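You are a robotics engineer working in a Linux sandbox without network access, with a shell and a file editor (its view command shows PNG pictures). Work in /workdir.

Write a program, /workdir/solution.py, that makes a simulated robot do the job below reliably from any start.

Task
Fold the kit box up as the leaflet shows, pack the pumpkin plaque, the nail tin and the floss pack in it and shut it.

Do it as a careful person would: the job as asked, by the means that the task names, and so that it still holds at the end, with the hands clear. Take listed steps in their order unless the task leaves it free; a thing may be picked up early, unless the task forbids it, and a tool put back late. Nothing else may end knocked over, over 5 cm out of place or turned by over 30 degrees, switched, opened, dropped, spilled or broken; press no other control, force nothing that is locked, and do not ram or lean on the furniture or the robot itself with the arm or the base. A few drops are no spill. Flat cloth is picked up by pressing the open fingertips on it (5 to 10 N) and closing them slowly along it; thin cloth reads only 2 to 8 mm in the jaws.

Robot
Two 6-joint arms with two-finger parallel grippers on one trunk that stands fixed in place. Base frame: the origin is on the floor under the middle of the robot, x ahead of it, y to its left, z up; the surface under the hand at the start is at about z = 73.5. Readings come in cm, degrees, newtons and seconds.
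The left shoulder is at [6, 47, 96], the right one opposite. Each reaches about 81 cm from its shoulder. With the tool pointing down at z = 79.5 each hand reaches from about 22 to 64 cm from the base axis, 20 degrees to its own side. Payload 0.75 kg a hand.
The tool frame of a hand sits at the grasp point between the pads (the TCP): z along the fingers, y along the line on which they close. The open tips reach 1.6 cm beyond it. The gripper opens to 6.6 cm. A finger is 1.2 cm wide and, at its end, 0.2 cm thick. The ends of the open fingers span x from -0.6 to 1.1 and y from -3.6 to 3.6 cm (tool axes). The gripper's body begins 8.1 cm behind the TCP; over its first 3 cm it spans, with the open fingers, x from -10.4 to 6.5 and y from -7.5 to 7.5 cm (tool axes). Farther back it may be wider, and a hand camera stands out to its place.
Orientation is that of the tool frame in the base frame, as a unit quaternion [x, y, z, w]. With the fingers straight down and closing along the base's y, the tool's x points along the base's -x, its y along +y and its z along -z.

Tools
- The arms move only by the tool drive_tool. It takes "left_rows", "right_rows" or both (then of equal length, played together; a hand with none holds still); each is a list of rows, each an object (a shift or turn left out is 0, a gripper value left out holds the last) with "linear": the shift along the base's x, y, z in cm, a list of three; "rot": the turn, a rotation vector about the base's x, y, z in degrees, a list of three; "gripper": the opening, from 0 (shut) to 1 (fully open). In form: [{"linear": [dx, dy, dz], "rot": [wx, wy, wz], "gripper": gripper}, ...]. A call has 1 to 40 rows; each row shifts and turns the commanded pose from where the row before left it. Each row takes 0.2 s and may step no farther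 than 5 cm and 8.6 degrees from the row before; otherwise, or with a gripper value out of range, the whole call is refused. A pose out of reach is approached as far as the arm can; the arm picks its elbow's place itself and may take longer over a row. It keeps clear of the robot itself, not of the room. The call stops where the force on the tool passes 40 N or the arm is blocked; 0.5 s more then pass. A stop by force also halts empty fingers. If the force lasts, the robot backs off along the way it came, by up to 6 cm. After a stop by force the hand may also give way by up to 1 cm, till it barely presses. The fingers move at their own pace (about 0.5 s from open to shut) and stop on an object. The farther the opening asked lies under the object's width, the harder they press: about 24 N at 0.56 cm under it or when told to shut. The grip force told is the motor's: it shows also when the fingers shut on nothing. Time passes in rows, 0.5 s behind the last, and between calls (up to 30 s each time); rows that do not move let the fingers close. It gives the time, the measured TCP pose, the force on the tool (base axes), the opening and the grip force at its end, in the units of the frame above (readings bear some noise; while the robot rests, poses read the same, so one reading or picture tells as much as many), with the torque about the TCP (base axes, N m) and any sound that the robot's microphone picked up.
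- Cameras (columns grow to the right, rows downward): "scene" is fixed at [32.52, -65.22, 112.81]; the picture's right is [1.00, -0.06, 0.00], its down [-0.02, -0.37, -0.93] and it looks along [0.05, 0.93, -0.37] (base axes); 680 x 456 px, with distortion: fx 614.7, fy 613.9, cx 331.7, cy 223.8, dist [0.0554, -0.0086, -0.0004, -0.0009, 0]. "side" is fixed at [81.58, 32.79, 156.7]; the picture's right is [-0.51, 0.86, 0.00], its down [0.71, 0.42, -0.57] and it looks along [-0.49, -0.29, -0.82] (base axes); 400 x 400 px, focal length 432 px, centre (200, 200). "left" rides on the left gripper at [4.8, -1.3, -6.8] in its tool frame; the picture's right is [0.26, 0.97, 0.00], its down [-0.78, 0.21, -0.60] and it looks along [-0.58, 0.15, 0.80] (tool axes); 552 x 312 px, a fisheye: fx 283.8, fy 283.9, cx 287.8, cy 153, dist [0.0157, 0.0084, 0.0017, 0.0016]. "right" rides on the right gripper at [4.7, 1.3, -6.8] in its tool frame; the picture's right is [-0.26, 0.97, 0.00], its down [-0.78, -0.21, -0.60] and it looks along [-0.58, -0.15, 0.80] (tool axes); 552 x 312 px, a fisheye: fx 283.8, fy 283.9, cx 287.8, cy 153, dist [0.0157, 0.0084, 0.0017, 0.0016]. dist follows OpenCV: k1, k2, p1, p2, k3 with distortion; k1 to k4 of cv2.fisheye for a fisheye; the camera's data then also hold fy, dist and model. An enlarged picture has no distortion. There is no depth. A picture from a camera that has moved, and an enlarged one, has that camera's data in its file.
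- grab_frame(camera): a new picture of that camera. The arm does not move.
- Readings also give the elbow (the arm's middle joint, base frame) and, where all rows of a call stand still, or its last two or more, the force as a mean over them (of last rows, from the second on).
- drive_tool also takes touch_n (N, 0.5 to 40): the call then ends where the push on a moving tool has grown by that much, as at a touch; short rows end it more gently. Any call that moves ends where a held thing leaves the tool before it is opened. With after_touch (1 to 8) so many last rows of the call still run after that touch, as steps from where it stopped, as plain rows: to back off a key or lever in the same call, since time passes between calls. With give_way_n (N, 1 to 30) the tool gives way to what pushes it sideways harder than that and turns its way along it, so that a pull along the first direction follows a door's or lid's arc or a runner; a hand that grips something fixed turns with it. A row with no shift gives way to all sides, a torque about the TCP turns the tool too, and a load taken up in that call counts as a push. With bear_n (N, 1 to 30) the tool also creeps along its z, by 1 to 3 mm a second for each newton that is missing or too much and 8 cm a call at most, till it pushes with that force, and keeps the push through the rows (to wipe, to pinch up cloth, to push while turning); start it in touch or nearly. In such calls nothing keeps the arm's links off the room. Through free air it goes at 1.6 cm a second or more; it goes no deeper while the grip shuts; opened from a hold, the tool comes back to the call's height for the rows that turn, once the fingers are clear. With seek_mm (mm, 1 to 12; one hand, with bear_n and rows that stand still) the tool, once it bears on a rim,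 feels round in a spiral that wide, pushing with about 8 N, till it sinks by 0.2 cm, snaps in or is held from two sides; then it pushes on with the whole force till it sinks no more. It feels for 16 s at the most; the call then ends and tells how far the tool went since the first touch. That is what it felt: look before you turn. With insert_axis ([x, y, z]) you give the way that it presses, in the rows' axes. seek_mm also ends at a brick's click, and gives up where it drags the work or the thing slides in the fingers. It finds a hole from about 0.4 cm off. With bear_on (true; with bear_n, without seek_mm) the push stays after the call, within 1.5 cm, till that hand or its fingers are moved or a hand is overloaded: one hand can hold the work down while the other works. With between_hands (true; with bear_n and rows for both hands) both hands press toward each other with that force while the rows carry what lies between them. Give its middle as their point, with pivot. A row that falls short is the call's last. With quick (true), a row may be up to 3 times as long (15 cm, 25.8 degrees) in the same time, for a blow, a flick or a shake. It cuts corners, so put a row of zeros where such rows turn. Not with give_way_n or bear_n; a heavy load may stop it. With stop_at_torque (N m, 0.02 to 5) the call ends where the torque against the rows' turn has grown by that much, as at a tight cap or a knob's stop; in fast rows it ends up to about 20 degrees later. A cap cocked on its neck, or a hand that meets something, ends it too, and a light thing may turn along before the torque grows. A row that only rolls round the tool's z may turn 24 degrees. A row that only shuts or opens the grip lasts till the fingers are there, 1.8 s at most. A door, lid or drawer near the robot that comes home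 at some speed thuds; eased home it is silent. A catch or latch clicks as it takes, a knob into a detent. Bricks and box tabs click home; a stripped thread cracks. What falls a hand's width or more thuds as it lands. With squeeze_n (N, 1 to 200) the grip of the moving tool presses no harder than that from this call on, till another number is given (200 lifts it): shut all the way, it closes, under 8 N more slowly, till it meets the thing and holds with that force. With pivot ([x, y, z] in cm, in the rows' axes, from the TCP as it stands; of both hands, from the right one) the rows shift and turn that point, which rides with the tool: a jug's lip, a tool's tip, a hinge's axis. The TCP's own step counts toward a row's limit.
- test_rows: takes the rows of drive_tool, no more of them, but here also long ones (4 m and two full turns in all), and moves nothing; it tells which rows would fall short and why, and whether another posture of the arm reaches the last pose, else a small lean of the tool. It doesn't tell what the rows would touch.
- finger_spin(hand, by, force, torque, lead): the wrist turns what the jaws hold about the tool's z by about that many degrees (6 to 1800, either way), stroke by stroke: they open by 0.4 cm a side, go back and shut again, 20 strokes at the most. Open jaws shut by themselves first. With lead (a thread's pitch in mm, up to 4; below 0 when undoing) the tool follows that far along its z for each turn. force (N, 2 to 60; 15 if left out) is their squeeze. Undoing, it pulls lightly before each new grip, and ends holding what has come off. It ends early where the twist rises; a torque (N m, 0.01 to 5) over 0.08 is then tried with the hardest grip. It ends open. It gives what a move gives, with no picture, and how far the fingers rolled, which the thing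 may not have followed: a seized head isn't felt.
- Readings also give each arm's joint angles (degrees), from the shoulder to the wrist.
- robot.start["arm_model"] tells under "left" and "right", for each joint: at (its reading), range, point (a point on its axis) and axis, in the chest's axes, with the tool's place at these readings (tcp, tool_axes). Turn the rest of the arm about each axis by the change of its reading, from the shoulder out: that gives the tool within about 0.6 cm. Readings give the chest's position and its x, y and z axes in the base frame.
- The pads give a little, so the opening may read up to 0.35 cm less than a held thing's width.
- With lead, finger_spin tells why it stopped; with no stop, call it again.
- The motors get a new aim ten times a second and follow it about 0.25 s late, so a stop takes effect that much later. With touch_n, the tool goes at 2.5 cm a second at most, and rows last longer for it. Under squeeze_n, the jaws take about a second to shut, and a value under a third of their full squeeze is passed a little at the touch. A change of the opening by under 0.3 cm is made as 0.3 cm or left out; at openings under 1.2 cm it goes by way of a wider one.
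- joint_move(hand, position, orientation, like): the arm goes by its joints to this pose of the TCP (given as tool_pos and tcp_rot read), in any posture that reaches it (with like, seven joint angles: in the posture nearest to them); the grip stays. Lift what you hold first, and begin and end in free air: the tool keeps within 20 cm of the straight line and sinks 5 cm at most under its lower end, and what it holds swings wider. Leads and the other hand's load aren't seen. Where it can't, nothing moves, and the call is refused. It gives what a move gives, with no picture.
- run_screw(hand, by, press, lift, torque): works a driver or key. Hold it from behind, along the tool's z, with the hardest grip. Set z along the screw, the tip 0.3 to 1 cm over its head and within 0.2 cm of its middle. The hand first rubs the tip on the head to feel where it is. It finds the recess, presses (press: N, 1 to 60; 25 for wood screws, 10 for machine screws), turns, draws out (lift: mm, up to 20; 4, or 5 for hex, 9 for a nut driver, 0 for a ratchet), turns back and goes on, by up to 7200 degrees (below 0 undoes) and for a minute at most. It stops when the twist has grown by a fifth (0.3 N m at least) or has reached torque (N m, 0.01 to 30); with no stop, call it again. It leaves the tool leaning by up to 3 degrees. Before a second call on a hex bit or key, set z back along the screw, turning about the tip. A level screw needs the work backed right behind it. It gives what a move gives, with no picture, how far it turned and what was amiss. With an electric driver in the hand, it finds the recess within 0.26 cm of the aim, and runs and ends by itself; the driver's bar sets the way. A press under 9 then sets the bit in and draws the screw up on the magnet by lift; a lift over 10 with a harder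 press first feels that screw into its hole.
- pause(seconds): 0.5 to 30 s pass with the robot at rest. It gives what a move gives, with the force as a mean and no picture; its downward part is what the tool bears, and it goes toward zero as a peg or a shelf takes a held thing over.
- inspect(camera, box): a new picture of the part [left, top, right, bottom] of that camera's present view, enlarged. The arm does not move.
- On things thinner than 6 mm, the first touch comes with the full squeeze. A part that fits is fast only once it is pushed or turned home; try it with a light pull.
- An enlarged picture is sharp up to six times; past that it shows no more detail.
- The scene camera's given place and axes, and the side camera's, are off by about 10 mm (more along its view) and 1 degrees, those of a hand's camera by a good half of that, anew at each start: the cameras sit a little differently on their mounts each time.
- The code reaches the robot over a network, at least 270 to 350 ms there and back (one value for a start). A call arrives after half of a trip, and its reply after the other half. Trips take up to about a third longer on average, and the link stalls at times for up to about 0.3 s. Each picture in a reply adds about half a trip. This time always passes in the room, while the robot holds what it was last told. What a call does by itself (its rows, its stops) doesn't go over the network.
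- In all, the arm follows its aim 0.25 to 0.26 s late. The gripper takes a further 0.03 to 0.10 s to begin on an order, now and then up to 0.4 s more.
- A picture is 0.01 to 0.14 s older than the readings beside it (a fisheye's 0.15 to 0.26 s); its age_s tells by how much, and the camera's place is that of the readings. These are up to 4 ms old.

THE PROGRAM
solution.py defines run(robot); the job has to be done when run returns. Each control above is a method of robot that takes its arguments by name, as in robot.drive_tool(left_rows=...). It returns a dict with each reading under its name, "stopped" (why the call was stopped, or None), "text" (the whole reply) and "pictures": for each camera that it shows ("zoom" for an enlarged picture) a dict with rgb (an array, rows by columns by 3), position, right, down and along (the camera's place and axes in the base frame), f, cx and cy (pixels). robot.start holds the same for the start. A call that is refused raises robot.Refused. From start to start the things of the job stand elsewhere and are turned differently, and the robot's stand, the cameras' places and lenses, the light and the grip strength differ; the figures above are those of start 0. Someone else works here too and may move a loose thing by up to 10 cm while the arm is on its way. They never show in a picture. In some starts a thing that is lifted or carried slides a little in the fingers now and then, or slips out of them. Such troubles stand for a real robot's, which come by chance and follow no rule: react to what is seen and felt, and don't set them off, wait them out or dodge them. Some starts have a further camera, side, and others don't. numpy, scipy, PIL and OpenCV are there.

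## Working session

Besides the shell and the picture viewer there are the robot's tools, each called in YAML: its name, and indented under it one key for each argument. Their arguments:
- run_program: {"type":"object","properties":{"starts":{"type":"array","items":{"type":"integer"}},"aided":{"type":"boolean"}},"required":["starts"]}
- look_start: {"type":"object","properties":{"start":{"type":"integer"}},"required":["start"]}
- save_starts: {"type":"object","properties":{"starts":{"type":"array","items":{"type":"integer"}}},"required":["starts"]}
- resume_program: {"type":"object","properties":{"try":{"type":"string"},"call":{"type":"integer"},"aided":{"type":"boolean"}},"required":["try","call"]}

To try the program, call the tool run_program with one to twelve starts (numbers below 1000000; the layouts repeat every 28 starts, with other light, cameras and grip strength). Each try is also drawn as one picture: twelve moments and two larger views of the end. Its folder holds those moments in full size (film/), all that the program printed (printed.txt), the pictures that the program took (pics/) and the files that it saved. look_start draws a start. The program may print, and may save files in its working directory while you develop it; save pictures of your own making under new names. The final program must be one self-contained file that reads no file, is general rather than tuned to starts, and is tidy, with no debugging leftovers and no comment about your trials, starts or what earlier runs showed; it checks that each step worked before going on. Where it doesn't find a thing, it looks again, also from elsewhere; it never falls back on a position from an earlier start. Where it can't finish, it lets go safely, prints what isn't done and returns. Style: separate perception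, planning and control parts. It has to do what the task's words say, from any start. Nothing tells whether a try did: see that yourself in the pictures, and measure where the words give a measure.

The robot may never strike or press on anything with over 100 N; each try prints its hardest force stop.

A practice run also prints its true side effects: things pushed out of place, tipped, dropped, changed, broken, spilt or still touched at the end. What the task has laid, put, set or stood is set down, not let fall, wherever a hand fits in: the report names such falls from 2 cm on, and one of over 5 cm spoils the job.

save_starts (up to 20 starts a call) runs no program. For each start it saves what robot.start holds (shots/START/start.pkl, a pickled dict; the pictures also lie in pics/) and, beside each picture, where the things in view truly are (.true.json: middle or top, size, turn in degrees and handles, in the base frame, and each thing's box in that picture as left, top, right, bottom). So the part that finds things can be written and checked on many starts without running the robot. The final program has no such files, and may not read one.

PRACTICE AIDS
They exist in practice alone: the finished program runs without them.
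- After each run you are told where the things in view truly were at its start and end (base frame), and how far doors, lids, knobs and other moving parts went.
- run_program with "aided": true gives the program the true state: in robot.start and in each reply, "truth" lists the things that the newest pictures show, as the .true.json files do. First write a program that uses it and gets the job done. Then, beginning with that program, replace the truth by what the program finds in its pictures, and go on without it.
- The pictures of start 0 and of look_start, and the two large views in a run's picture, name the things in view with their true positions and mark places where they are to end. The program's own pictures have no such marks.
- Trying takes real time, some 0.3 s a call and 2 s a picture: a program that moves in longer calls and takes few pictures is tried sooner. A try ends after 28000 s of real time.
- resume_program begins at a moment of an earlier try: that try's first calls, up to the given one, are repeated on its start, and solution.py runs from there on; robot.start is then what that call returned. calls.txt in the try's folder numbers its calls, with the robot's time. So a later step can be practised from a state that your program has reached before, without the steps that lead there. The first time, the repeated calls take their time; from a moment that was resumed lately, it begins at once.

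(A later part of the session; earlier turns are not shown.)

```bash
cd /workdir && cat src/k_job.py src/d_room.py src/d_items.py
```

```text
class Job:
    """The steps of the job. Each looks at what it has achieved, and is tried again until its aim is met."""

    def __init__(self, robot):
        link = Link(robot)
        self.arms = {side: Arm(link, side) for side in SIGN}
        self.planner = Planner(self.arms)
        self.crew = Crew(link, self.arms, self.planner)
        self.lookout = Lookout(self.crew)
        self.locked, self.packed, self.shut = False, [], False

    @property
    def angles(self):
        return self.lookout.angles

    def attempt(self, action, *arguments):
        """Gives the action's result, or None once the hands are clear again if it went wrong."""
        self.lookout.fresh.clear()
        try:
            return action(*arguments)
        except Trouble:
            self.crew.withdraw()

    def observe(self, ranges, side='left'):
        try:
            self.lookout.observe(ranges, side)
        except Trouble:
            self.crew.withdraw()
            self.lookout.observe(ranges, side)

    def around(self, hinges, below, above):
        return {name: (max(self.angles[name] - below, -10), self.angles[name] + above) for name in hinges}

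    def check(self, hinge):
        """Look at a folded hinge again, unless nothing has touched the box since the last look at it."""
        if self.angles[hinge] > 20 and hinge not in self.lookout.fresh:
            self.observe({**self.around(self.loose_side(hinge), 26, 10), **self.around([hinge], 48, 12)})

    def loose_side(self, hinge):
        return [PANELS[hinge].parent] if hinge in EARS and not self.locked else []

    def make_room(self, needs, later=(), wishes=(), enough=0.7):
        """Move the box to where the hands can do what is needed, and its hinges can take the later states.

        If it has to be moved, the wishes are met too as far as they can be.
        """
        for _ in range(3):
            states = [{**self.angles, **state} for state in later]
            fitness = self.planner.fitness(self.lookout.box, needs, states)
            if fitness > enough:
                return
            stroke, goal, better = self.planner.moving(self.lookout.box, self.angles, needs, states, wishes)
            if better < fitness + 0.4:
                return
            self.attempt(self.crew.perform, stroke, np.eye(4))
            self.lookout.box = goal
            self.observe({})

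    def choose(self, side, strokes):
        return self.planner.best(side, strokes, self.lookout.box)

    def sight_box(self, ranges):
        """The box's pose as each hand sees it."""
        self.observe({}, 'right')
        right = self.lookout.box
        self.observe(ranges)
        return {'left': self.lookout.box, 'right': right}

    def strokes_for(self, hinge, **angles):
        return [folding_stroke(hinge, {**self.angles, **angles}, flip) for flip in FLIPS]

    def coming_strokes(self, hinge):
        kin = next((group for group in (SIDES, EARS) if hinge in group), [hinge])
        return [('left', self.strokes_for(name, **{name: angle}))
                for name in kin for angle in (0, 45, 70) if angle > self.angles[name] - 22]

    def bend(self, hinge, wanted, least, tries=8):
        """Fold a hinge stroke by stroke till it stays at the wanted angle, or gains no more beyond the least one."""
        self.check(hinge)
        for _ in range(tries):
            before = self.angles[hinge]
            if before >= wanted:
                return
            self.make_room([('left', self.strokes_for(hinge))], wishes=self.coming_strokes(hinge))
            stroke = self.choose('left', self.strokes_for(hinge))
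            self.attempt(self.crew.perform, stroke, self.lookout.box)
            ranges = self.around(self.loose_side(hinge), 26, 10)
            ranges[hinge] = (max(before - 16, -10), max(before, stroke.outcome) + 22)
            self.angles[hinge] = stroke.outcome
            self.observe(ranges)
            if least <= self.angles[hinge] < before + 2:
                return
        if self.angles[hinge] < least:
            raise Trouble(f'the {hinge} does not stay folded')

    def front_needs(self):
        return [('left', [pushing_inner_wall(flip) for flip in FLIPS]),
                ('right', [raising_front(self.angles, flip) for flip in FLIPS])]

    def lock_front(self):
        self.make_room(self.front_needs(), enough=1.2)
        boxes = self.sight_box(self.around(['inner'], 14, 14))
        clicked = self.attempt(self.crew.lock_front, *[self.choose(*need) for need in self.front_needs()], boxes)
        if clicked:
            self.angles.update(front=90, top=90, inner=90, **dict.fromkeys(SIDES + FRONT_EARS, 90))
            self.observe(self.around(['front'], 60, 4))
            self.locked = self.angles['front'] > 82
        if self.locked:
            self.angles['front'] = 90
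        else:
            self.angles.update(front=50, top=0, inner=50)
            self.observe({'front': (0, 94), 'inner': (10, 120), 'top': (0, 60)})

    def fold_tray(self):
        for side in sorted(SIDES, key=lambda side: -self.planner.margins('left', self.strokes_for(side), self.lookout.box).max()):
            self.bend(side, 80, 70)
        self.bend('inner', 26, 20)
        for _ in range(4):
            for ear in EARS:
                self.bend(PANELS[ear].parent, 66, 55, 3)
                self.bend(ear, 55, 50)
            for ear in FRONT_EARS:
                self.bend(ear, 86, 78)
            for side in SIDES:
                self.bend(side, 81, 76, 3)
            self.lock_front()
            if self.locked:
                return
        raise Trouble('the front wall does not lock')

    def fold_lid(self):
        for ear in BACK_EARS:
            self.bend(ear, 86, 80)
        for wing in WINGS:
            self.bend(wing, 89, 82)
        self.bend('flap', 52, 44)

    def pack(self, item):
        for _ in range(8):
            pose = inv(self.lookout.box) @ self.planner.items[item]
            if room_inside(item, pose) > 0 and norm((pose - item.slot)[:2, 3]) < 0.9:
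                self.packed.append(item)
                return
            self.make_room([('left', setting_down(item))])
            self.attempt(self.haul, item)
        raise Trouble(f'the {item.name} does not get into the box')

    def haul(self, item):
        haul = self.planner.haul(item, self.lookout.box)
        if room_inside(item, inv(self.lookout.box) @ haul.goal) > -2:
            slot = inv(self.lookout.box) @ haul.goal
            self.observe({}, haul.side)
            haul = haul._replace(goal=self.lookout.box @ slot)
        if self.lookout.confirm(item, haul):
            source = self.planner.items[item]
            likely = (haul.goal, source) if self.attempt(self.crew.carry, haul, source) else (source, haul.goal)
            self.planner.items[item] = self.lookout.search(item, *likely)

    def shut_lid(self):
        self.planner.items.clear()
        for _ in range(4):
            back, lid = self.angles['back'], self.angles['lid']
            needs = [('left', [lowering_lid(max(back, 44), lid, flip) for flip in FLIPS]),
                     ('right', [guiding_flap(self.angles['flap'], flip) for flip in FLIPS])]
            if back < 30:
                needs.append(('left', [lifting_lid(wing, self.angles, flip) for wing in WINGS for flip in FLIPS]))
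                self.make_room(needs, [{'back': angle} for angle in (12, 25, 45, 90)], enough=1.0)
            boxes = self.sight_box({})
            lowering, guiding, *lifting = [self.choose(*need) for need in needs]
            self.attempt(self.crew.shut_lid, lifting[0] if lifting else None, lowering, guiding, boxes)
            self.angles.update(back=90, lid=90)
            self.observe({'back': (0, 94), 'lid': (0, 98)})
            self.shut = abs(self.angles['back'] + self.angles['lid'] - 180) < 7
            if self.shut:
                return
        raise Trouble('the lid does not stay shut')

    def set_up(self):
        for arm in self.arms.values():
            arm.resync()
        self.lookout.set_up()

    def work(self):
        if not self.locked:
            self.fold_tray()
        self.fold_lid()
        for item in ITEMS:
            if item not in self.packed:
                self.pack(item)
        self.shut_lid()

    def left_undone(self):
        return (['folding the box'] * (not self.locked) + [f'packing the {item.name}' for item in ITEMS
                                                           if item not in self.packed] + ['shutting it'] * (not self.shut))


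def run(robot):
    job = Job(robot)
    try:
        job.set_up()
        job.work()
    except Trouble as trouble:
        job.crew.withdraw()
        print(f'Stopped: {trouble}. Not done: {", ".join(job.left_undone())}.')
    for side in SIGN:
        job.attempt(job.crew.park, side)


# ---------------------------------------------------------------- what else stands on the table
TALLEST = 27.0


def is_mat(rgb, brightest=1.35):
    """The dark grey mat, or the green one beside it."""
    grey = (rgb.mean(-1) < brightest * MAT_GREY) & (np.ptp(rgb, axis=-1) < 0.2 * rgb.mean(-1))
    return grey | (rgb.mean(-1) > 0.8 * MAT_GREY) & (rgb[..., 1] > 1.06 * rgb[..., ::2].max(-1))


class Room:
    """Heights of the obstacles over the table, and distances from them. What has not been seen counts as tall."""
    CELL, CORNER, SHAPE = 0.5, np.array([0, -50, TABLE]), (160, 240, 64)

    def __init__(self, heights=TALLEST):
        self.heights = np.broadcast_to(heights, self.SHAPE[:2])
        x, _, z = np.ix_(*self.ticks())
        solid = np.where(x > BEAM_EDGE + 3, z - TABLE < self.heights[..., None],
                         (x <= BEAM_EDGE) & (z >= BEAM_BOTTOM) & (z <= BEAM_TOP))
        self.field = self.CELL * (ndimage.distance_transform_edt(~solid) - ndimage.distance_transform_edt(solid))

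    @classmethod
    def ticks(cls):
        return [start + cls.CELL * np.arange(count) for start, count in zip(cls.CORNER, cls.SHAPE)]

    @classmethod
    def heights_from(cls, view, known):
        """How high things may be, as the view shows the mat behind them; known are polygons that count as mat."""
        bare = cv2.morphologyEx(np.uint8(is_mat(cv2.blur(view.rgb, (3, 3)), 1.7)), cv2.MORPH_OPEN, np.ones((7, 7)))
        for polygon in known:
            corners = view.pixels(apply(inv(view.camera), np.linspace(polygon, np.roll(polygon, -1, 0), 6, axis=1)))
            corners = [corners.reshape(-1, 2).round().astype(np.int32)]
            cv2.polylines(cv2.fillPoly(bare, corners, 1), corners, True, 1, 9)
        bare = cv2.morphologyEx(bare, cv2.MORPH_CLOSE, np.ones((7, 7)))
        labels, _ = ndimage.label(bare & ~view.hidden)
        bare = (labels > 0) & (np.bincount(labels.ravel()) > 3000)[labels]
        levels = np.array([0, 1, 2, 3, 4, 5, 6, 8, 10, 13, 16, 20])
        pixels = view.pixels(apply(inv(view.camera), grid(*cls.ticks()[:2], TABLE + levels)))
        u, v = np.moveaxis(np.clip(pixels, 0, view.size - 1).round().astype(int), -1, 0)
        return np.where(view.sees(pixels) & bare[v, u], levels, TALLEST).min(-1)

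    def distance(self, points):
        cells = np.clip((points - self.CORNER) / self.CELL, 0, np.array(self.SHAPE) - 1).round().astype(int)
        return self.field[tuple(np.moveaxis(cells, -1, 0))]


# ---------------------------------------------------------------- the things to be packed
# An item's frame lies in its top face, with y across its narrow way.
ITEM_HEIGHT = 1.6
ITEM_TOP = TABLE + ITEM_HEIGHT


def is_pale(rgb):
    red, green = rgb[..., 0], rgb[..., 1]
    return (rgb.min(-1) > 1.5 * MAT_GREY) & (green > 0.9 * red) & (green < 1.1 * red)


def is_blue(rgb):
    return (rgb[..., 2] > 1.3 * rgb[..., 0] + 5) & (rgb[..., 1] > rgb[..., 0])


def is_orange(rgb):
    return (rgb[..., 0] > 1.55 * rgb[..., 1]) & (rgb[..., 1] > 1.1 * rgb[..., 2]) & (rgb[..., 0] > MAT_GREY)


class Item:
    """An upright prism, known by its colour; slot is its place (x, y, yaw) in the box."""

    def __init__(self, name, half_outline, colour, slot):
        self.name, self.colour, self.slot = name, colour, lying(slot, HALF_CARD + ITEM_HEIGHT)
        self.top = np.array([(x, y, 0) for x, y in mirrored(half_outline)])
        self.half = np.abs(self.top).max(0) + ITEM_HEIGHT * Z
        edges = zip(self.top, np.roll(self.top, -1, 0))
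        self.faces = [self.top] + [np.array([a, b, b - ITEM_HEIGHT * Z, a - ITEM_HEIGHT * Z]) for a, b in edges]

    def votes(self, rgb):
        rivals = (is_blue(rgb) | is_orange(rgb)) & ~self.colour(rgb)
        return self.colour(rgb) - 0.6 * is_mat(rgb) - 1.0 * rivals

    def shown(self, view, pose):
        """The share of it that has its colour in the view if it stands at this pose, less that share round it."""
        chart = Chart(pose, 7, 0.2)
        (rgb, seen), shadow = chart.colours(view), chart.shadow(view, self.faces)
        ring = cv2.dilate(shadow, np.ones((13, 13))) - cv2.dilate(shadow, np.ones((5, 5)))
        return np.sum(seen * self.colour(rgb) * (shadow / shadow.sum() - 2 * ring / (np.sum(ring * seen) + 1)))

    def find(self, views, near, reach):
        """Its pose within reach of a point at its top's height; None if no view shows it."""
        pose, _ = best_match(views, frame(origin=near), [self.top], self.votes, 5, 0.5, reach, range(0, 180, 15), ring=1)
        views = [view for view in views if self.shown(view, pose) > 0.15]
        if not views:
            return None
        for cell, reach, yaws in ((0.2, 2.4, range(0, 360, 10)), (0.1, 0.4, range(-8, 9, 2))):
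            pose, _ = best_match(views, pose, self.faces, self.votes, 6, cell, reach, yaws, 0.01)
        return pose if max(self.shown(view, pose) for view in views) > 0.22 else None


ITEMS = [Item('pumpkin plaque', [(0.9, -2.65), (2.2, -2.1), (2.85, -0.9), (2.85, 0.2), (2.2, 1.35), (1.2, 1.8), (0.45, 1.7),
                                 (0.4, 2.65)], is_pale, (0, 3.3, 90)),
         Item('nail tin', [(2.8, -1.9), (2.8, 1.9)], is_blue, (-2.55, -2.7, 90)),
         Item('floss pack', [(2.9, -1.7), (2.9, 1.7)], is_orange, (2.65, -2.7, 90))]
```

```bash
cd /workdir && cat tools/mk.py tools/e.py tools/dev.py tools/ed.py tools/py tools/off.py tools/dry.py
```

```text
# mk.py [run call]...: joins src + dev + tools/e.py into solution.py, optionally with the states saved at those calls; mk.py final: src only
import sys,glob,base64,pickle,zlib
src=''.join(open(f).read() for f in sorted(glob.glob('/workdir/src/*.py')))
states=[]
for run,call in zip(sys.argv[1::2],sys.argv[2::2]):
    f=(glob.glob(f'/workdir/runs/{run}/states.pkl') or glob.glob(f'/workdir/runs/{run}*/states.pkl'))[0]; found=[]
    with open(f,'rb') as h:
        while h.peek(1): found.append(pickle.load(h))
    states.append([s for s in found if s['n']<=int(call)][-1]); print(f.split('/')[-2],'call',states[-1]['n'])
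state=base64.b64encode(zlib.compress(pickle.dumps(states))).decode() if states else ''
s=src if sys.argv[1:]==['final'] else src+open('/workdir/tools/dev.py').read()+f'\nSTATE = {state!r}\n'+open('/workdir/tools/e.py').read()
compile(s,'solution.py','exec'); open('/workdir/solution.py','w').write(s)
# ---- logging
def T(h):
    t = true_angles(2); return round(t[h]) if h in t else '?'
def job_state(job):
    return dict(arms={s: {k: v for k, v in a.__dict__.items() if k not in ('link', 'view')} for s, a in job.arms.items()}, box=job.lookout.box, angles=dict(job.angles), room=job.planner.room,
                items={i.name: p for i, p in job.planner.items.items()}, floor=job.crew.floor, time=job.crew.link.readings['time'], parked=set(job.crew.parked), locked=job.locked, packed=[i.name for i in job.packed], M=DEV.get('M'))
def restore(job, st):
    st = thaw(st); by = {i.name: i for i in ITEMS}; DEV['n'] = st['n']; DEV['M'] = st['M']; DEV['truth'] = st['truth']
    for s, a in job.arms.items(): a.__dict__.update(st['arms'][s]); a.view.hide_fingers(a.calibration.lens, OPEN, 5)
    job.lookout.box, job.lookout.angles, job.planner.room = st['box'], st['angles'], st['room']; job.planner.items = {by[k]: p for k, p in st['items'].items()}
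    job.crew.floor, job.crew.parked, job.locked, job.packed = st['floor'], st['parked'], st['locked'], [by[k] for k in st['packed']]
def save(job): record('states.pkl', **job_state(job))
def err(pose, name='kit box'):
    e = place_of(DEV['M'] @ pose) - true_place(name); e[2] = (e[2] + 90) % 180 - 90; return e
def after_setup(r, job):
    DEV['M'] = lying(true_place(), BOX_LEVEL) @ inv(job.lookout.box) if 'kit box' in DEV['truth'] else np.eye(4)
    note('SETUP', place_of(job.lookout.box), *[err(p, i.name) for i, p in job.planner.items.items()], f"{_time.time()-DEV['t0']:.0f}s")
def after_track(r, views, guess, angles, ranges, *a):
    DEV['fits'] = DEV.get('fits', []) + [f'{r[0].share:.2f}/{r[0].count}/{min(r[1], 99):.0f}']
    record('views.pkl', view=views[-1], nth=len(views), guess=guess, angles=dict(angles), ranges=ranges, args=a, M=DEV['M'], fit=r[0].angles)
def after_observe(r, look, ranges, side='left'):
    t = true_angles(1); off = [f'{short(h)}{look.angles[h]:.0f}/{t[h]:.0f}' for h in t if h not in ranges and abs(look.angles[h] - t[h]) > 6]
    note(DEV.pop('did', side), *[f'{short(h)}={look.angles[h]:.0f}/{T(h)}' for h in ranges], 'e', err(look.box), *DEV.pop('fits', []), *(['OFF'] + off if off else []))
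def before_perform(crew, stroke, base):
    m = crew.planner.margins('left', [stroke], base)[0]; DEV['did'] = f"{stroke.kind}{len(stroke.work)} m{m:.1f}" 
wrap(Job, 'set_up', after=after_setup); wrap(None, 'track_box', after=after_track); wrap(Lookout, 'observe', after=after_observe); wrap(Crew, 'perform', before=before_perform)
wrap(Planner, 'moving', after=lambda r, p, box, angles, needs, states, wishes: note('place', place_of(box), '->', place_of(r[1]), p.fitness(box, needs, states), '->', r[2], p.fitness(r[1], wishes, []) if wishes else ''))
def start_trace(hinges, name='kit box'):
    def f(crew, *a):
        DEV['trace'] = (hinges, name, lying(true_place(name))); note('TRACE', *hinges, *[f"m{JOB.planner.margins(side, [s], a[-1][side])[0]:.1f}" for s in a if isinstance(s, Stroke) for side in ['right' if s.work[0].pose[1, 2] > 0 else 'left']])
    return f
def after_drive(r, link, ways, *a, **k):
    if 'trace' not in DEV: return
    hinges, name, first = DEV['trace']; t = true_angles(0)
    for arm in ways:
        if np.allclose(arm.base, np.eye(4)) and hinges: continue
        base = arm.base if hinges else lying(true_place(name)); tip = (inv(base) @ (np.eye(4) if hinges else DEV['M']) @ arm.pose())[:3, 3] + (0, 7.65 * bool(hinges), 0); f = arm.force() @ base[:3, :3]
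        note('  ', arm.side[0], tip, 'F', *[f'{v:.0f}' for v in f], '|', *[f'{t[h]:.0f}' if h in t else '?' for h in hinges], '' if hinges else f'w{arm.opening():.1f}', '|', place_of(inv(first) @ lying(true_place(name))))
wrap(Link, 'drive', after=after_drive)
wrap(Crew, 'lock_front', before=start_trace(['front', 'top', 'inner'] + SIDES + FRONT_EARS)); wrap(Crew, 'shut_lid', before=start_trace(['back', 'lid', 'flap'] + WINGS + BACK_EARS))
wrap(Crew, 'carry', before=lambda crew, haul, source: start_trace([], [i.name for i, p in JOB.planner.items.items() if p is source][0])(crew))
wrap(Job, 'attempt', after=lambda *a: DEV.pop('trace', 0))
wrap(Planner, 'haul', after=lambda r, p, item, box: note('haul', item.name, r.side, r.margin, 'w', r.grasp.width, 'lean', np.degrees(np.arccos(-r.grasp.pose[2, 2])), place_of(p.items[item]), '->', place_of(r.goal)))
wrap(Item, 'find', after=lambda r, item, views, *a: 'M' in DEV and (record('finds.pkl', view=views[-1], name=item.name, args=a, M=DEV['M']), note('find', item.name, None if r is None else err(r, item.name), '' if r is None else item.shown(views[-1], r))))
wrap(Crew, 'withdraw', before=lambda c: note('WITHDRAW', repr(sys.exc_info()[1])[:150]))
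wrap(Job, 'make_room', before=lambda job, *a, **k: save(job))
wrap(Planner, 'route', after=lambda r, p, side, *a: p.margin(side, np.array(r)[1:-1], least_bend=0) < -.5 and note('route', side, p.margin(side, np.array(r)[:, None], least_bend=0)))
def run(robot):
    global JOB
    job = JOB = Job(Counted(robot))
    try:
        if STATE: restore(job, min(pickle.loads(zlib.decompress(base64.b64decode(STATE))), key=lambda st: abs(st['time'] - robot.start['time'])))
        else: job.set_up()
        experiment(job); note('DONE', f"{_time.time()-DEV['t0']:.0f}s")
    except Exception as e:
        note('FAIL', repr(e)[:300], [(f.name, f.lineno) for f in traceback.extract_tb(e.__traceback__)][1:]); job.crew.withdraw()
    for side in SIGN: job.attempt(job.crew.park, side)
def experiment(job): job.work()


# ======== development wrapper
import sys, pickle, base64, builtins, traceback, zlib, time as _time
np.set_printoptions(precision=2, suppress=True, linewidth=200)
DEV = {'n': 0, 'truth': {}, 't0': _time.time()}
TRUE_NAMES = {'front wall': 'front', 'wall top': 'top', 'inner wall': 'inner', 'back wall': 'back', 'lid flap': 'flap', 'left lid wing': 'left wing', 'right lid wing': 'right wing'}
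def true_angles(age=1): return {TRUE_NAMES.get(k[8:], k[8:]): t['now'] for k, t in DEV['truth'].items() if 'now' in t and t['n'] >= DEV['n'] - age}
def true_place(name='kit box'):
    t = DEV['truth'].get(name); return np.r_[t['centre'][:2], t['yaw']] if t else np.full(3, np.nan)
def short(h): return ''.join(w[0] for w in h.split()) if ' ' in h else h[:2]
def fmt(x):
    if isinstance(x, (float, np.floating)): return f'{x:.1f}'
    if isinstance(x, np.ndarray): return '[' + ' '.join(f'{v:.1f}' for v in x.ravel()) + ']'
    return x
def note(*a):
    with open('log.txt', 'a') as f: builtins.print(DEV['n'], *map(fmt, a), file=f)
class Counted:
    def __init__(s, r): s.r = r; s.start = r.start; s.Refused = r.Refused
    def __getattr__(s, k):
        def f(**kw):
            r = getattr(s.r, k)(**kw); DEV['n'] += 1
            for t in r.get('truth', []): DEV['truth'][t['name']] = {**t, 'n': DEV['n']}
            for key in r:
                if 'sound' in key or 'heard' in key: note('SOUND', r[key])
            if r.get('stopped'): note('STOP', r['stopped'][:110])
            return r
        return f
def wrap(owner, name, after=None, before=None):
    get, put = (globals().__getitem__, globals().__setitem__) if owner is None else (lambda n: getattr(owner, n), lambda n, v: setattr(owner, n, v))
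    f = get(name)
    def g(*a, **k):
        if before: before(*a, **k)
        r = f(*a, **k)
        if after: after(r, *a, **k)
        return r
    put(name, g)
def freeze(x):
    if isinstance(x, View): return ('View!', {**x.__dict__, 'rgb': x.rgb.astype(np.uint8), 'hidden': np.packbits(x.hidden), 'fingers': np.packbits(x.fingers)})
    if isinstance(x, Room): return ('Room!', np.array(x.heights, np.float16))
    if isinstance(x, Calibration): return ('Cal!', (x.side, x.told_lens, x.errors, x.anchor))
    if isinstance(x, dict): return {k: freeze(v) for k, v in x.items()}
    if isinstance(x, list): return [freeze(v) for v in x]
    return x
def thaw(x):
    if isinstance(x, tuple) and len(x) == 2 and isinstance(x[0], str) and x[0].endswith('!'):
        if x[0] == 'Room!': return Room(x[1].astype(float))
        if x[0] == 'Cal!': return Calibration(*x[1])
        v = View.__new__(View); v.__dict__.update(x[1]); v.rgb = v.rgb.astype(np.float32); h, w = v.rgb.shape[:2]
        v.hidden, v.fingers = (np.unpackbits(m)[:h*w].reshape(h, w) > 0 for m in (v.hidden, v.fingers)); return v
    if isinstance(x, dict): return {k: thaw(v) for k, v in x.items()}
    if isinstance(x, list): return [thaw(v) for v in x]
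    return x
def record(file, **things):
    with open(file, 'ab') as f: pickle.dump(freeze(dict(n=DEV['n'], truth=dict(DEV['truth']), **things)), f)
import re
def sub(f,a,b,n=1):
    p='/workdir/src/'+f+'.py'; s=open(p).read(); assert s.count(a)>=1,(f,a[:60]); assert n!=1 or s.count(a)==1,(f,'many',a[:60]); open(p,'w').write(s.replace(a,b))
def between(f,a,b,new):
    p='/workdir/src/'+f+'.py'; s=open(p).read(); i=s.index(a); j=s.index(b,i) if b else len(s); open(p,'w').write(s[:i]+new+s[j:])
#!/bin/bash
# runs a script (file or stdin) with tools/off.py loaded; removes the old montage first
rm -f /workdir/pics/m.png; cd /workdir; PYTHONPATH=/workdir/tools:$PYTHONPATH exec python3 -c "from off import *; exec(compile(open(sys.argv[1]).read() if len(sys.argv)>1 else sys.stdin.read(),'script','exec'))" "$@"
# offline helper: from off import *
import sys,glob,pickle,time,json
sys.path.insert(0,'/workdir/tools')
_src=''.join(open(f).read() for f in sorted(glob.glob('/workdir/src/*.py')))+open('/workdir/tools/dev.py').read()
open('/tmp/joined.py','w').write(_src); exec(compile(_src,'/tmp/joined.py','exec'))
def records(run,file):
    for f in sorted(glob.glob(f'/workdir/runs/{run}*/{file}')):
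        with open(f,'rb') as h:
            while h.peek(1):
                r=pickle.load(h); r['run']=f.split('/')[-2]; yield r
def sheet(ims,cols,name='m'):
    ims=[np.clip(i,0,255).astype(np.uint8) for i in ims]
    while len(ims)%cols: ims.append(ims[0]*0)
    cv2.imwrite(f'/workdir/pics/{name}.png',np.vstack([np.hstack(ims[i:i+cols]) for i in range(0,len(ims),cols)])[...,::-1])
def room_image(room,tag=''):
    h=np.array(room.heights); im=cv2.applyColorMap(np.uint8(np.sqrt(h/27)*255),cv2.COLORMAP_JET)[...,::-1].copy(); im[h==0]=40
    im=cv2.resize(np.ascontiguousarray(im.transpose(1,0,2)[::-1]),None,fx=2,fy=2,interpolation=cv2.INTER_NEAREST); cv2.putText(im,tag,(2,14),0,.5,(255,255,255)); return im
def draw(im,P,col=(255,255,255),closed=1): cv2.polylines(im,[np.int32(np.c_[P[:,0]*4,(70-P[:,1])*4])],closed,col)
def setups():
    for r in records('08[23]','setup.pkl'):
        r=thaw(r); r['all']=r['views']['left']+r['views']['right']; [v.balance() for v in r['all']]; yield r
class FakeArm:
    def __init__(s,side,cal): s.side=side; s.calibration=cal; s.q=cal.readings(frame(downward(),(27,-42*SIGN[side],102.5)))
    def aim(s): return s.calibration.hand(s.q)
def planners():
    for r in setups():
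        H,box=pickle.load(open('/tmp/H_%s.pkl'%r['run'],'rb'))
        P=Planner({s:FakeArm(s,r['cals'][s]) for s in SIGN}); P.room=Room(ndimage.grey_opening(H[1],6)); yield r['run'][4:],P,box
for name,P,box in planners():
    job=Job.__new__(Job); job.arms=P.arms; job.planner=P; job.locked=False; job.packed=[]; job.shut=False; out=[name]; low=[]
    class C:
        floor=TABLE+8
        def perform(s,st,base):
            m=P.margins('left',[st],base)[0]; rt=P.route('left',base@st.entry[0].pose,s.floor); P.arms['left'].q=P.arms['left'].calibration.readings(base@st.work[-1].pose@frame(origin=-7*Z))
            r=P.margin('left',np.array(rt[1:]),least_bend=0) if len(rt)>1 else 9
            if st.kind in('lead','slide'): out.append(f"{st.kind}{m:.1f}{place_of(job.lookout.box).round()}")
            elif m<.6: out.append(f'!{st.kind}{m:.1f}')
            if r<0: out.append(f'route{r:.1f}')
        def lock_front(s,a,b,boxes): out.append(f"FRONT {P.margins('left',[a],boxes['left'])[0]:.1f} {P.margins('right',[b],boxes['left'])[0]:.1f}{place_of(job.lookout.box).round()}"); return True
        def shut_lid(s,a,b,c,boxes): out.append(f"LID {P.margins('left',[a,b],boxes['left']).round(1)} {P.margins('right',[c],boxes['left'])[0]:.1f}{place_of(job.lookout.box).round()}")
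    job.crew=C(); job.lookout=Lookout.__new__(Lookout); job.lookout.box=box; job.lookout.angles=dict(FLAT); job.lookout.fresh=set(); job.lookout.observe=lambda *a:None
    t=time.time(); job.fold_tray(); job.fold_lid(); out.append('|'); job.make_room([('left', setting_down(ITEMS[0]))]); job.shut_lid(); print(*out,round(time.time()-t))
```

```bash
cd /workdir && for s in 11 19 2 10; do echo == $s; awk '/TRACE front/{c++} c==1' runs/085_start$s/log.txt | head -27 | cut -c1-150; done
```

```text
== 11
440 TRACE front top inner left side right side left front ear right front ear m2.5 m2.0
442    l [-0.0 8.2 1.8] F 1 -0 1 | -0 0 30 81 82 94 91  | [0.0 0.0 0.0]
443    l [-0.3 8.3 0.1] F 1 -2 6 | 0 0 30 81 82 94 91  | [0.0 0.0 0.0]
444    l [-0.3 8.3 0.1] F 2 -1 22 | 0 0 30 81 82 94 91  | [0.0 0.0 0.0]
446    r [3.1 -11.8 0.1] F -2 -2 2 | 0 0 30 81 82 94 91  | [0.0 0.0 0.0]
447    r [3.4 -7.2 3.3] F -1 -1 0 | 29 1 31 81 82 94 91  | [0.0 0.0 0.0]
448    r [2.5 2.1 5.5] F 1 -2 16 | 91 13 90 81 82 96 97  | [0.0 0.0 0.0]
449    l [0.1 5.1 6.8] F -2 1 1 | 91 12 96 82 82 94 95  | [0.0 0.0 0.0]
450    l [-0.2 4.6 4.4] F -2 2 4 | 91 12 97 82 82 94 95  | [0.0 0.0 0.0]
451    l [-0.3 4.1 3.5] F -1 2 3 | 91 12 110 83 83 91 92  | [0.0 0.0 0.0]
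452    l [-0.3 3.4 2.7] F -7 14 12 | 89 23 113 84 84 89 90  | [0.0 -0.1 0.0]
453    l [-0.2 2.6 2.1] F -5 11 5 | 89 34 112 85 85 90 90  | [0.0 -0.3 0.0]
454    l [-0.3 2.1 1.8] F -3 13 3 | 89 41 113 86 86 90 90  | [0.0 -0.4 0.0]
455    l [-0.3 1.4 1.8] F -2 10 4 | 89 48 114 87 87 90 90  | [-0.1 -0.6 1.0]
456    l [-0.9 0.3 1.7] F -2 8 2 | 90 57 117 88 88 90 90  | [-0.3 -0.8 2.0]
457    l [-2.3 -1.4 1.9] F -2 4 2 | 90 69 109 88 88 90 90  | [-1.3 -2.2 6.0]
458    l [-2.4 -1.5 1.9] F -4 8 2 | 90 70 109 88 88 90 90  | [-1.3 -2.3 7.0]
459    l [-0.1 3.7 2.6] F 3 -2 -3 | 90 70 109 88 88 90 90  | [-1.3 -2.3 7.0]
460    r [1.7 2.3 4.4] F -4 -6 22 | 90 69 109 88 88 90 90  | [-1.3 -2.3 7.0]
461    r [1.7 2.3 4.3] F 1 -1 32 | 90 69 109 88 88 90 90  | [-1.3 -2.3 7.0]
462    l [-0.1 7.9 10.3] F 3 -2 -2 | 90 69 109 88 88 90 90  | [-1.3 -2.3 7.0]
463    r [3.0 -2.9 10.9] F 3 4 -2 | 72 41 73 86 86 88 88  | [-0.2 -8.3 7.0]
472 WITHDRAW Trouble('the box is not as expected')
483 FAIL Trouble('the box is not as expected') [('experiment', 2036), ('work', 1900), ('fold_tray', 1841), ('lock_front', 1827), ('observe', 1744), ('
483 WITHDRAW Trouble('the box is not as expected')
== 19
439 TRACE front top inner left side right side left front ear right front ear m2.9 m3.1
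441    l [-0.3 8.3 1.6] F -1 1 1 | 0 0 30 83 83 89 89  | [0.0 0.0 -0.0]
442    l [0.2 8.3 0.2] F 3 -2 6 | 0 0 30 83 83 89 89  | [0.0 0.0 -0.0]
443    l [0.2 8.3 0.2] F 6 -4 19 | 0 0 30 83 83 89 89  | [0.0 0.0 -0.0]
445    r [3.1 -12.1 0.4] F -2 -2 2 | 0 0 30 83 83 89 89  | [0.0 0.0 -0.0]
446    r [3.2 -7.3 3.0] F -2 -1 -0 | 29 1 31 83 83 89 89  | [0.0 0.0 -0.0]
447    r [2.7 2.1 5.3] F 2 -4 18 | 91 18 90 83 83 98 98  | [-0.1 -0.0 -0.0]
448    l [0.3 5.0 7.1] F -3 1 1 | 91 20 88 83 83 98 98  | [-0.1 -0.0 -0.0]
449    l [-0.2 4.6 4.5] F -5 5 7 | 91 19 91 83 83 98 97  | [-0.1 0.1 -0.0]
450    l [-0.3 4.0 3.4] F -1 3 4 | 91 23 104 85 84 93 93  | [-0.1 0.1 -0.0]
451    l [-0.3 3.1 2.4] F -5 8 6 | 90 30 114 85 85 90 90  | [-0.1 0.1 -0.0]
452    l [-0.4 2.6 2.1] F -3 10 5 | 89 39 113 86 86 90 90  | [-0.1 -0.0 -0.0]
453    l [-1.5 0.5 1.9] F -4 8 4 | 89 40 113 86 86 90 90  | [-1.7 -2.3 8.0]
454    l [-1.4 0.4 1.8] F -8 11 8 | 89 42 112 86 86 90 90  | [-1.5 -2.4 8.0]
455    l [-1.2 0.2 1.8] F -7 15 9 | 89 44 111 87 87 90 90  | [-1.4 -2.5 8.0]
456    l [-1.1 0.1 1.8] F -4 14 4 | 89 45 110 87 87 90 90  | [-1.3 -2.4 8.0]
457    l [-1.1 0.0 1.8] F -5 17 7 | 89 48 108 87 87 90 90  | [-1.3 -2.5 8.0]
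458    l [-0.1 3.7 2.2] F 3 -1 -3 | 89 48 82 86 86 90 90  | [-1.3 -2.5 8.0]
459    r [1.9 2.2 4.3] F -1 -2 20 | 89 52 81 86 86 91 91  | [-1.3 -2.5 8.0]
460    r [1.9 2.2 4.3] F 2 1 25 | 88 57 75 86 86 91 91  | [-1.3 -2.5 8.0]
461    l [-0.2 8.0 9.9] F 2 -2 -2 | 88 58 73 86 86 90 90  | [-1.3 -2.5 8.0]
462    r [3.1 -2.8 10.7] F 4 4 -2 | 72 36 74 84 84 87 87  | [-0.2 -7.9 6.0]
471 WITHDRAW Trouble('the box is not as expected')
482 FAIL Trouble('the box is not as expected') [('experiment', 2036), ('work', 1900), ('fold_tray', 1841), ('lock_front', 1827), ('observe', 1744), ('
482 WITHDRAW Trouble('the box is not as expected')
== 2
475 TRACE front top inner left side right side left front ear right front ear m1.4 m0.9
477    l [-0.1 8.4 1.7] F 1 -0 1 | 0 0 33 86 82 92 90  | [-0.0 0.0 0.0]
478    l [0.0 8.0 0.4] F 3 -3 10 | 0 0 33 86 82 92 90  | [-0.0 -0.1 0.0]
479    l [0.0 8.1 0.4] F 1 -6 17 | 0 0 33 86 82 92 90  | [-0.0 0.0 0.0]
481    r [3.1 -11.6 0.8] F -1 -1 1 | 0 0 33 86 82 92 90  | [-0.0 0.0 0.0]
482    r [3.1 -6.4 3.6] F -1 -2 1 | 25 1 37 86 82 92 90  | [-0.0 0.0 0.0]
483    r [2.7 2.0 5.5] F 0 -5 20 | 91 15 94 86 82 95 92  | [-0.0 0.0 0.0]
484    l [0.2 4.9 6.9] F -2 1 1 | 91 15 94 86 82 100 94  | [-0.0 0.0 0.0]
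485    l [-0.1 4.6 4.5] F -3 2 2 | 91 15 97 86 82 100 94  | [-0.0 0.0 0.0]
486    l [-0.1 4.1 3.5] F 0 2 4 | 91 15 111 86 83 94 91  | [-0.0 0.0 0.0]
487    l [-0.1 3.4 2.7] F -4 11 8 | 89 26 113 86 84 90 89  | [-0.0 0.0 0.0]
488    l [-0.1 2.6 2.1] F -2 9 4 | 89 38 113 86 86 90 90  | [-0.0 -0.2 0.0]
489    l [-0.1 2.0 1.9] F -2 10 5 | 89 45 114 87 86 90 90  | [-0.1 -0.3 1.0]
490    l [-0.3 1.3 1.7] F -2 7 3 | 90 54 115 87 87 90 90  | [-0.1 -0.4 1.0]
491    l [-0.7 0.4 1.6] F -0 5 1 | 90 71 109 88 88 90 90  | [-0.3 -0.5 1.0]
492 SOUND click, click
492    l [-0.8 0.3 1.6] F -2 12 5 | 90 80 100 89 89 90 90  | [-0.4 -0.7 2.0]
493    l [-0.1 3.9 2.5] F 2 -1 -2 | 90 80 99 89 89 90 90  | [-0.4 -0.7 2.0]
494    r [2.4 2.0 4.9] F -2 -5 23 | 90 82 98 89 89 90 90  | [-0.4 -0.7 2.0]
495    r [2.4 2.0 4.8] F 3 4 27 | 90 89 91 89 89 90 90  | [-0.4 -0.7 2.0]
496    l [-0.0 7.8 10.1] F 1 -0 -3 | 90 91 90 89 89 90 90  | [-0.4 -0.7 2.0]
497    r [3.0 -3.0 10.6] F 3 4 -2 | 90 90 89 89 89 90 90  | [-0.4 -0.7 2.0]
500 left fr=84/90 e [-0.0 0.3 -0.5] 0.72/237/79 OFF rbe79/66 lbe79/68
502 left lbe=70/68 e [-0.0 0.1 -0.5] 0.86/358/7 OFF rbe79/66
512 press20 m3.3 lbe=98/95 e [0.0 0.1 0.0] 0.82/306/12 OFF rbe79/66
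514 left rbe=69/66 e [0.1 0.1 0.1] 0.86/253/15
514 place [33.5 20.0 3.3] -> [33.5 14.0 27.3] 0.3 -> 4.7 2.1
== 10
436 TRACE front top inner left side right side left front ear right front ear m1.8 m1.0
438    l [-0.2 8.1 1.7] F 1 -0 1 | 0 0 29 82 83 89 89  | [0.0 0.0 0.0]
439    l [0.1 8.3 0.3] F -0 0 10 | 0 0 29 82 83 89 89  | [0.1 -0.1 0.0]
440    l [0.1 8.3 0.2] F 2 -1 23 | 0 0 29 82 83 89 89  | [0.1 -0.1 0.0]
442    r [3.4 -11.8 0.7] F -2 -4 2 | ? 0 29 82 83 89 89  | [0.1 -0.1 0.0]
443    r [2.9 -6.5 3.2] F -1 -2 1 | 29 1 30 82 83 89 89  | [0.1 -0.1 0.0]
444    r [2.7 2.2 5.8] F 0 -6 19 | 94 30 62 81 82 118 127  | [0.1 -0.1 0.0]
445    l [0.2 5.3 6.8] F -2 1 2 | 94 33 59 82 82 119 124  | [0.1 -0.1 0.0]
446 STOP stopped in row 6 (left hand): the force on the tool passed its limit at 40 N (the readings are from after the 
446 WITHDRAW Trouble('a move fell short: stopped in row 6 (left hand): the force on the tool passed its limit at 40 N (the readings are from after the
459 left fr=53/52 in=40/34 to=7/15 e [0.0 -0.1 0.9] 0.73/316/50 0.71/583/58 0.72/936/60
461 left ls=80/81 e [0.1 0.0 0.7] 0.75/278/72 OFF to7/15
465 left ls=80/81 lfe=89/91 e [0.1 -0.0 0.8] 0.88/274/4 0.83/596/17 OFF to7/15
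467 left ls=80/81 lbe=77/76 e [-0.0 0.0 1.1] 0.91/268/10 OFF to7/15
469 left rs=80/82 e [0.1 0.0 0.8] 0.75/344/52 OFF to7/15
473 left rs=81/82 rfe=88/89 e [0.0 0.0 0.6] 0.78/355/4 0.77/617/12 OFF to7/15
475 left rs=81/82 rbe=78/77 e [-0.1 0.1 1.2] 0.85/312/13
484 press5 m2.6 ls=86/84 e [-0.1 0.0 0.8] 0.75/334/43 OFF to7/15
486 left rs=81/82 e [-0.0 -0.1 1.0] 0.85/292/71 OFF to7/15
486 place [35.6 25.8 -0.7] -> [37.1 21.8 -0.7] 0.2 -> 2.0 
493 lead3 m2.0 e [0.1 -0.1 0.6] 0.79/269/99 OFF to7/15
496 right e [0.0 0.1 0.4] 0.80/245/99 OFF to7/15
499 left in=38/34 e [0.0 -0.1 0.5] 0.83/286/58 OFF to7/15
```

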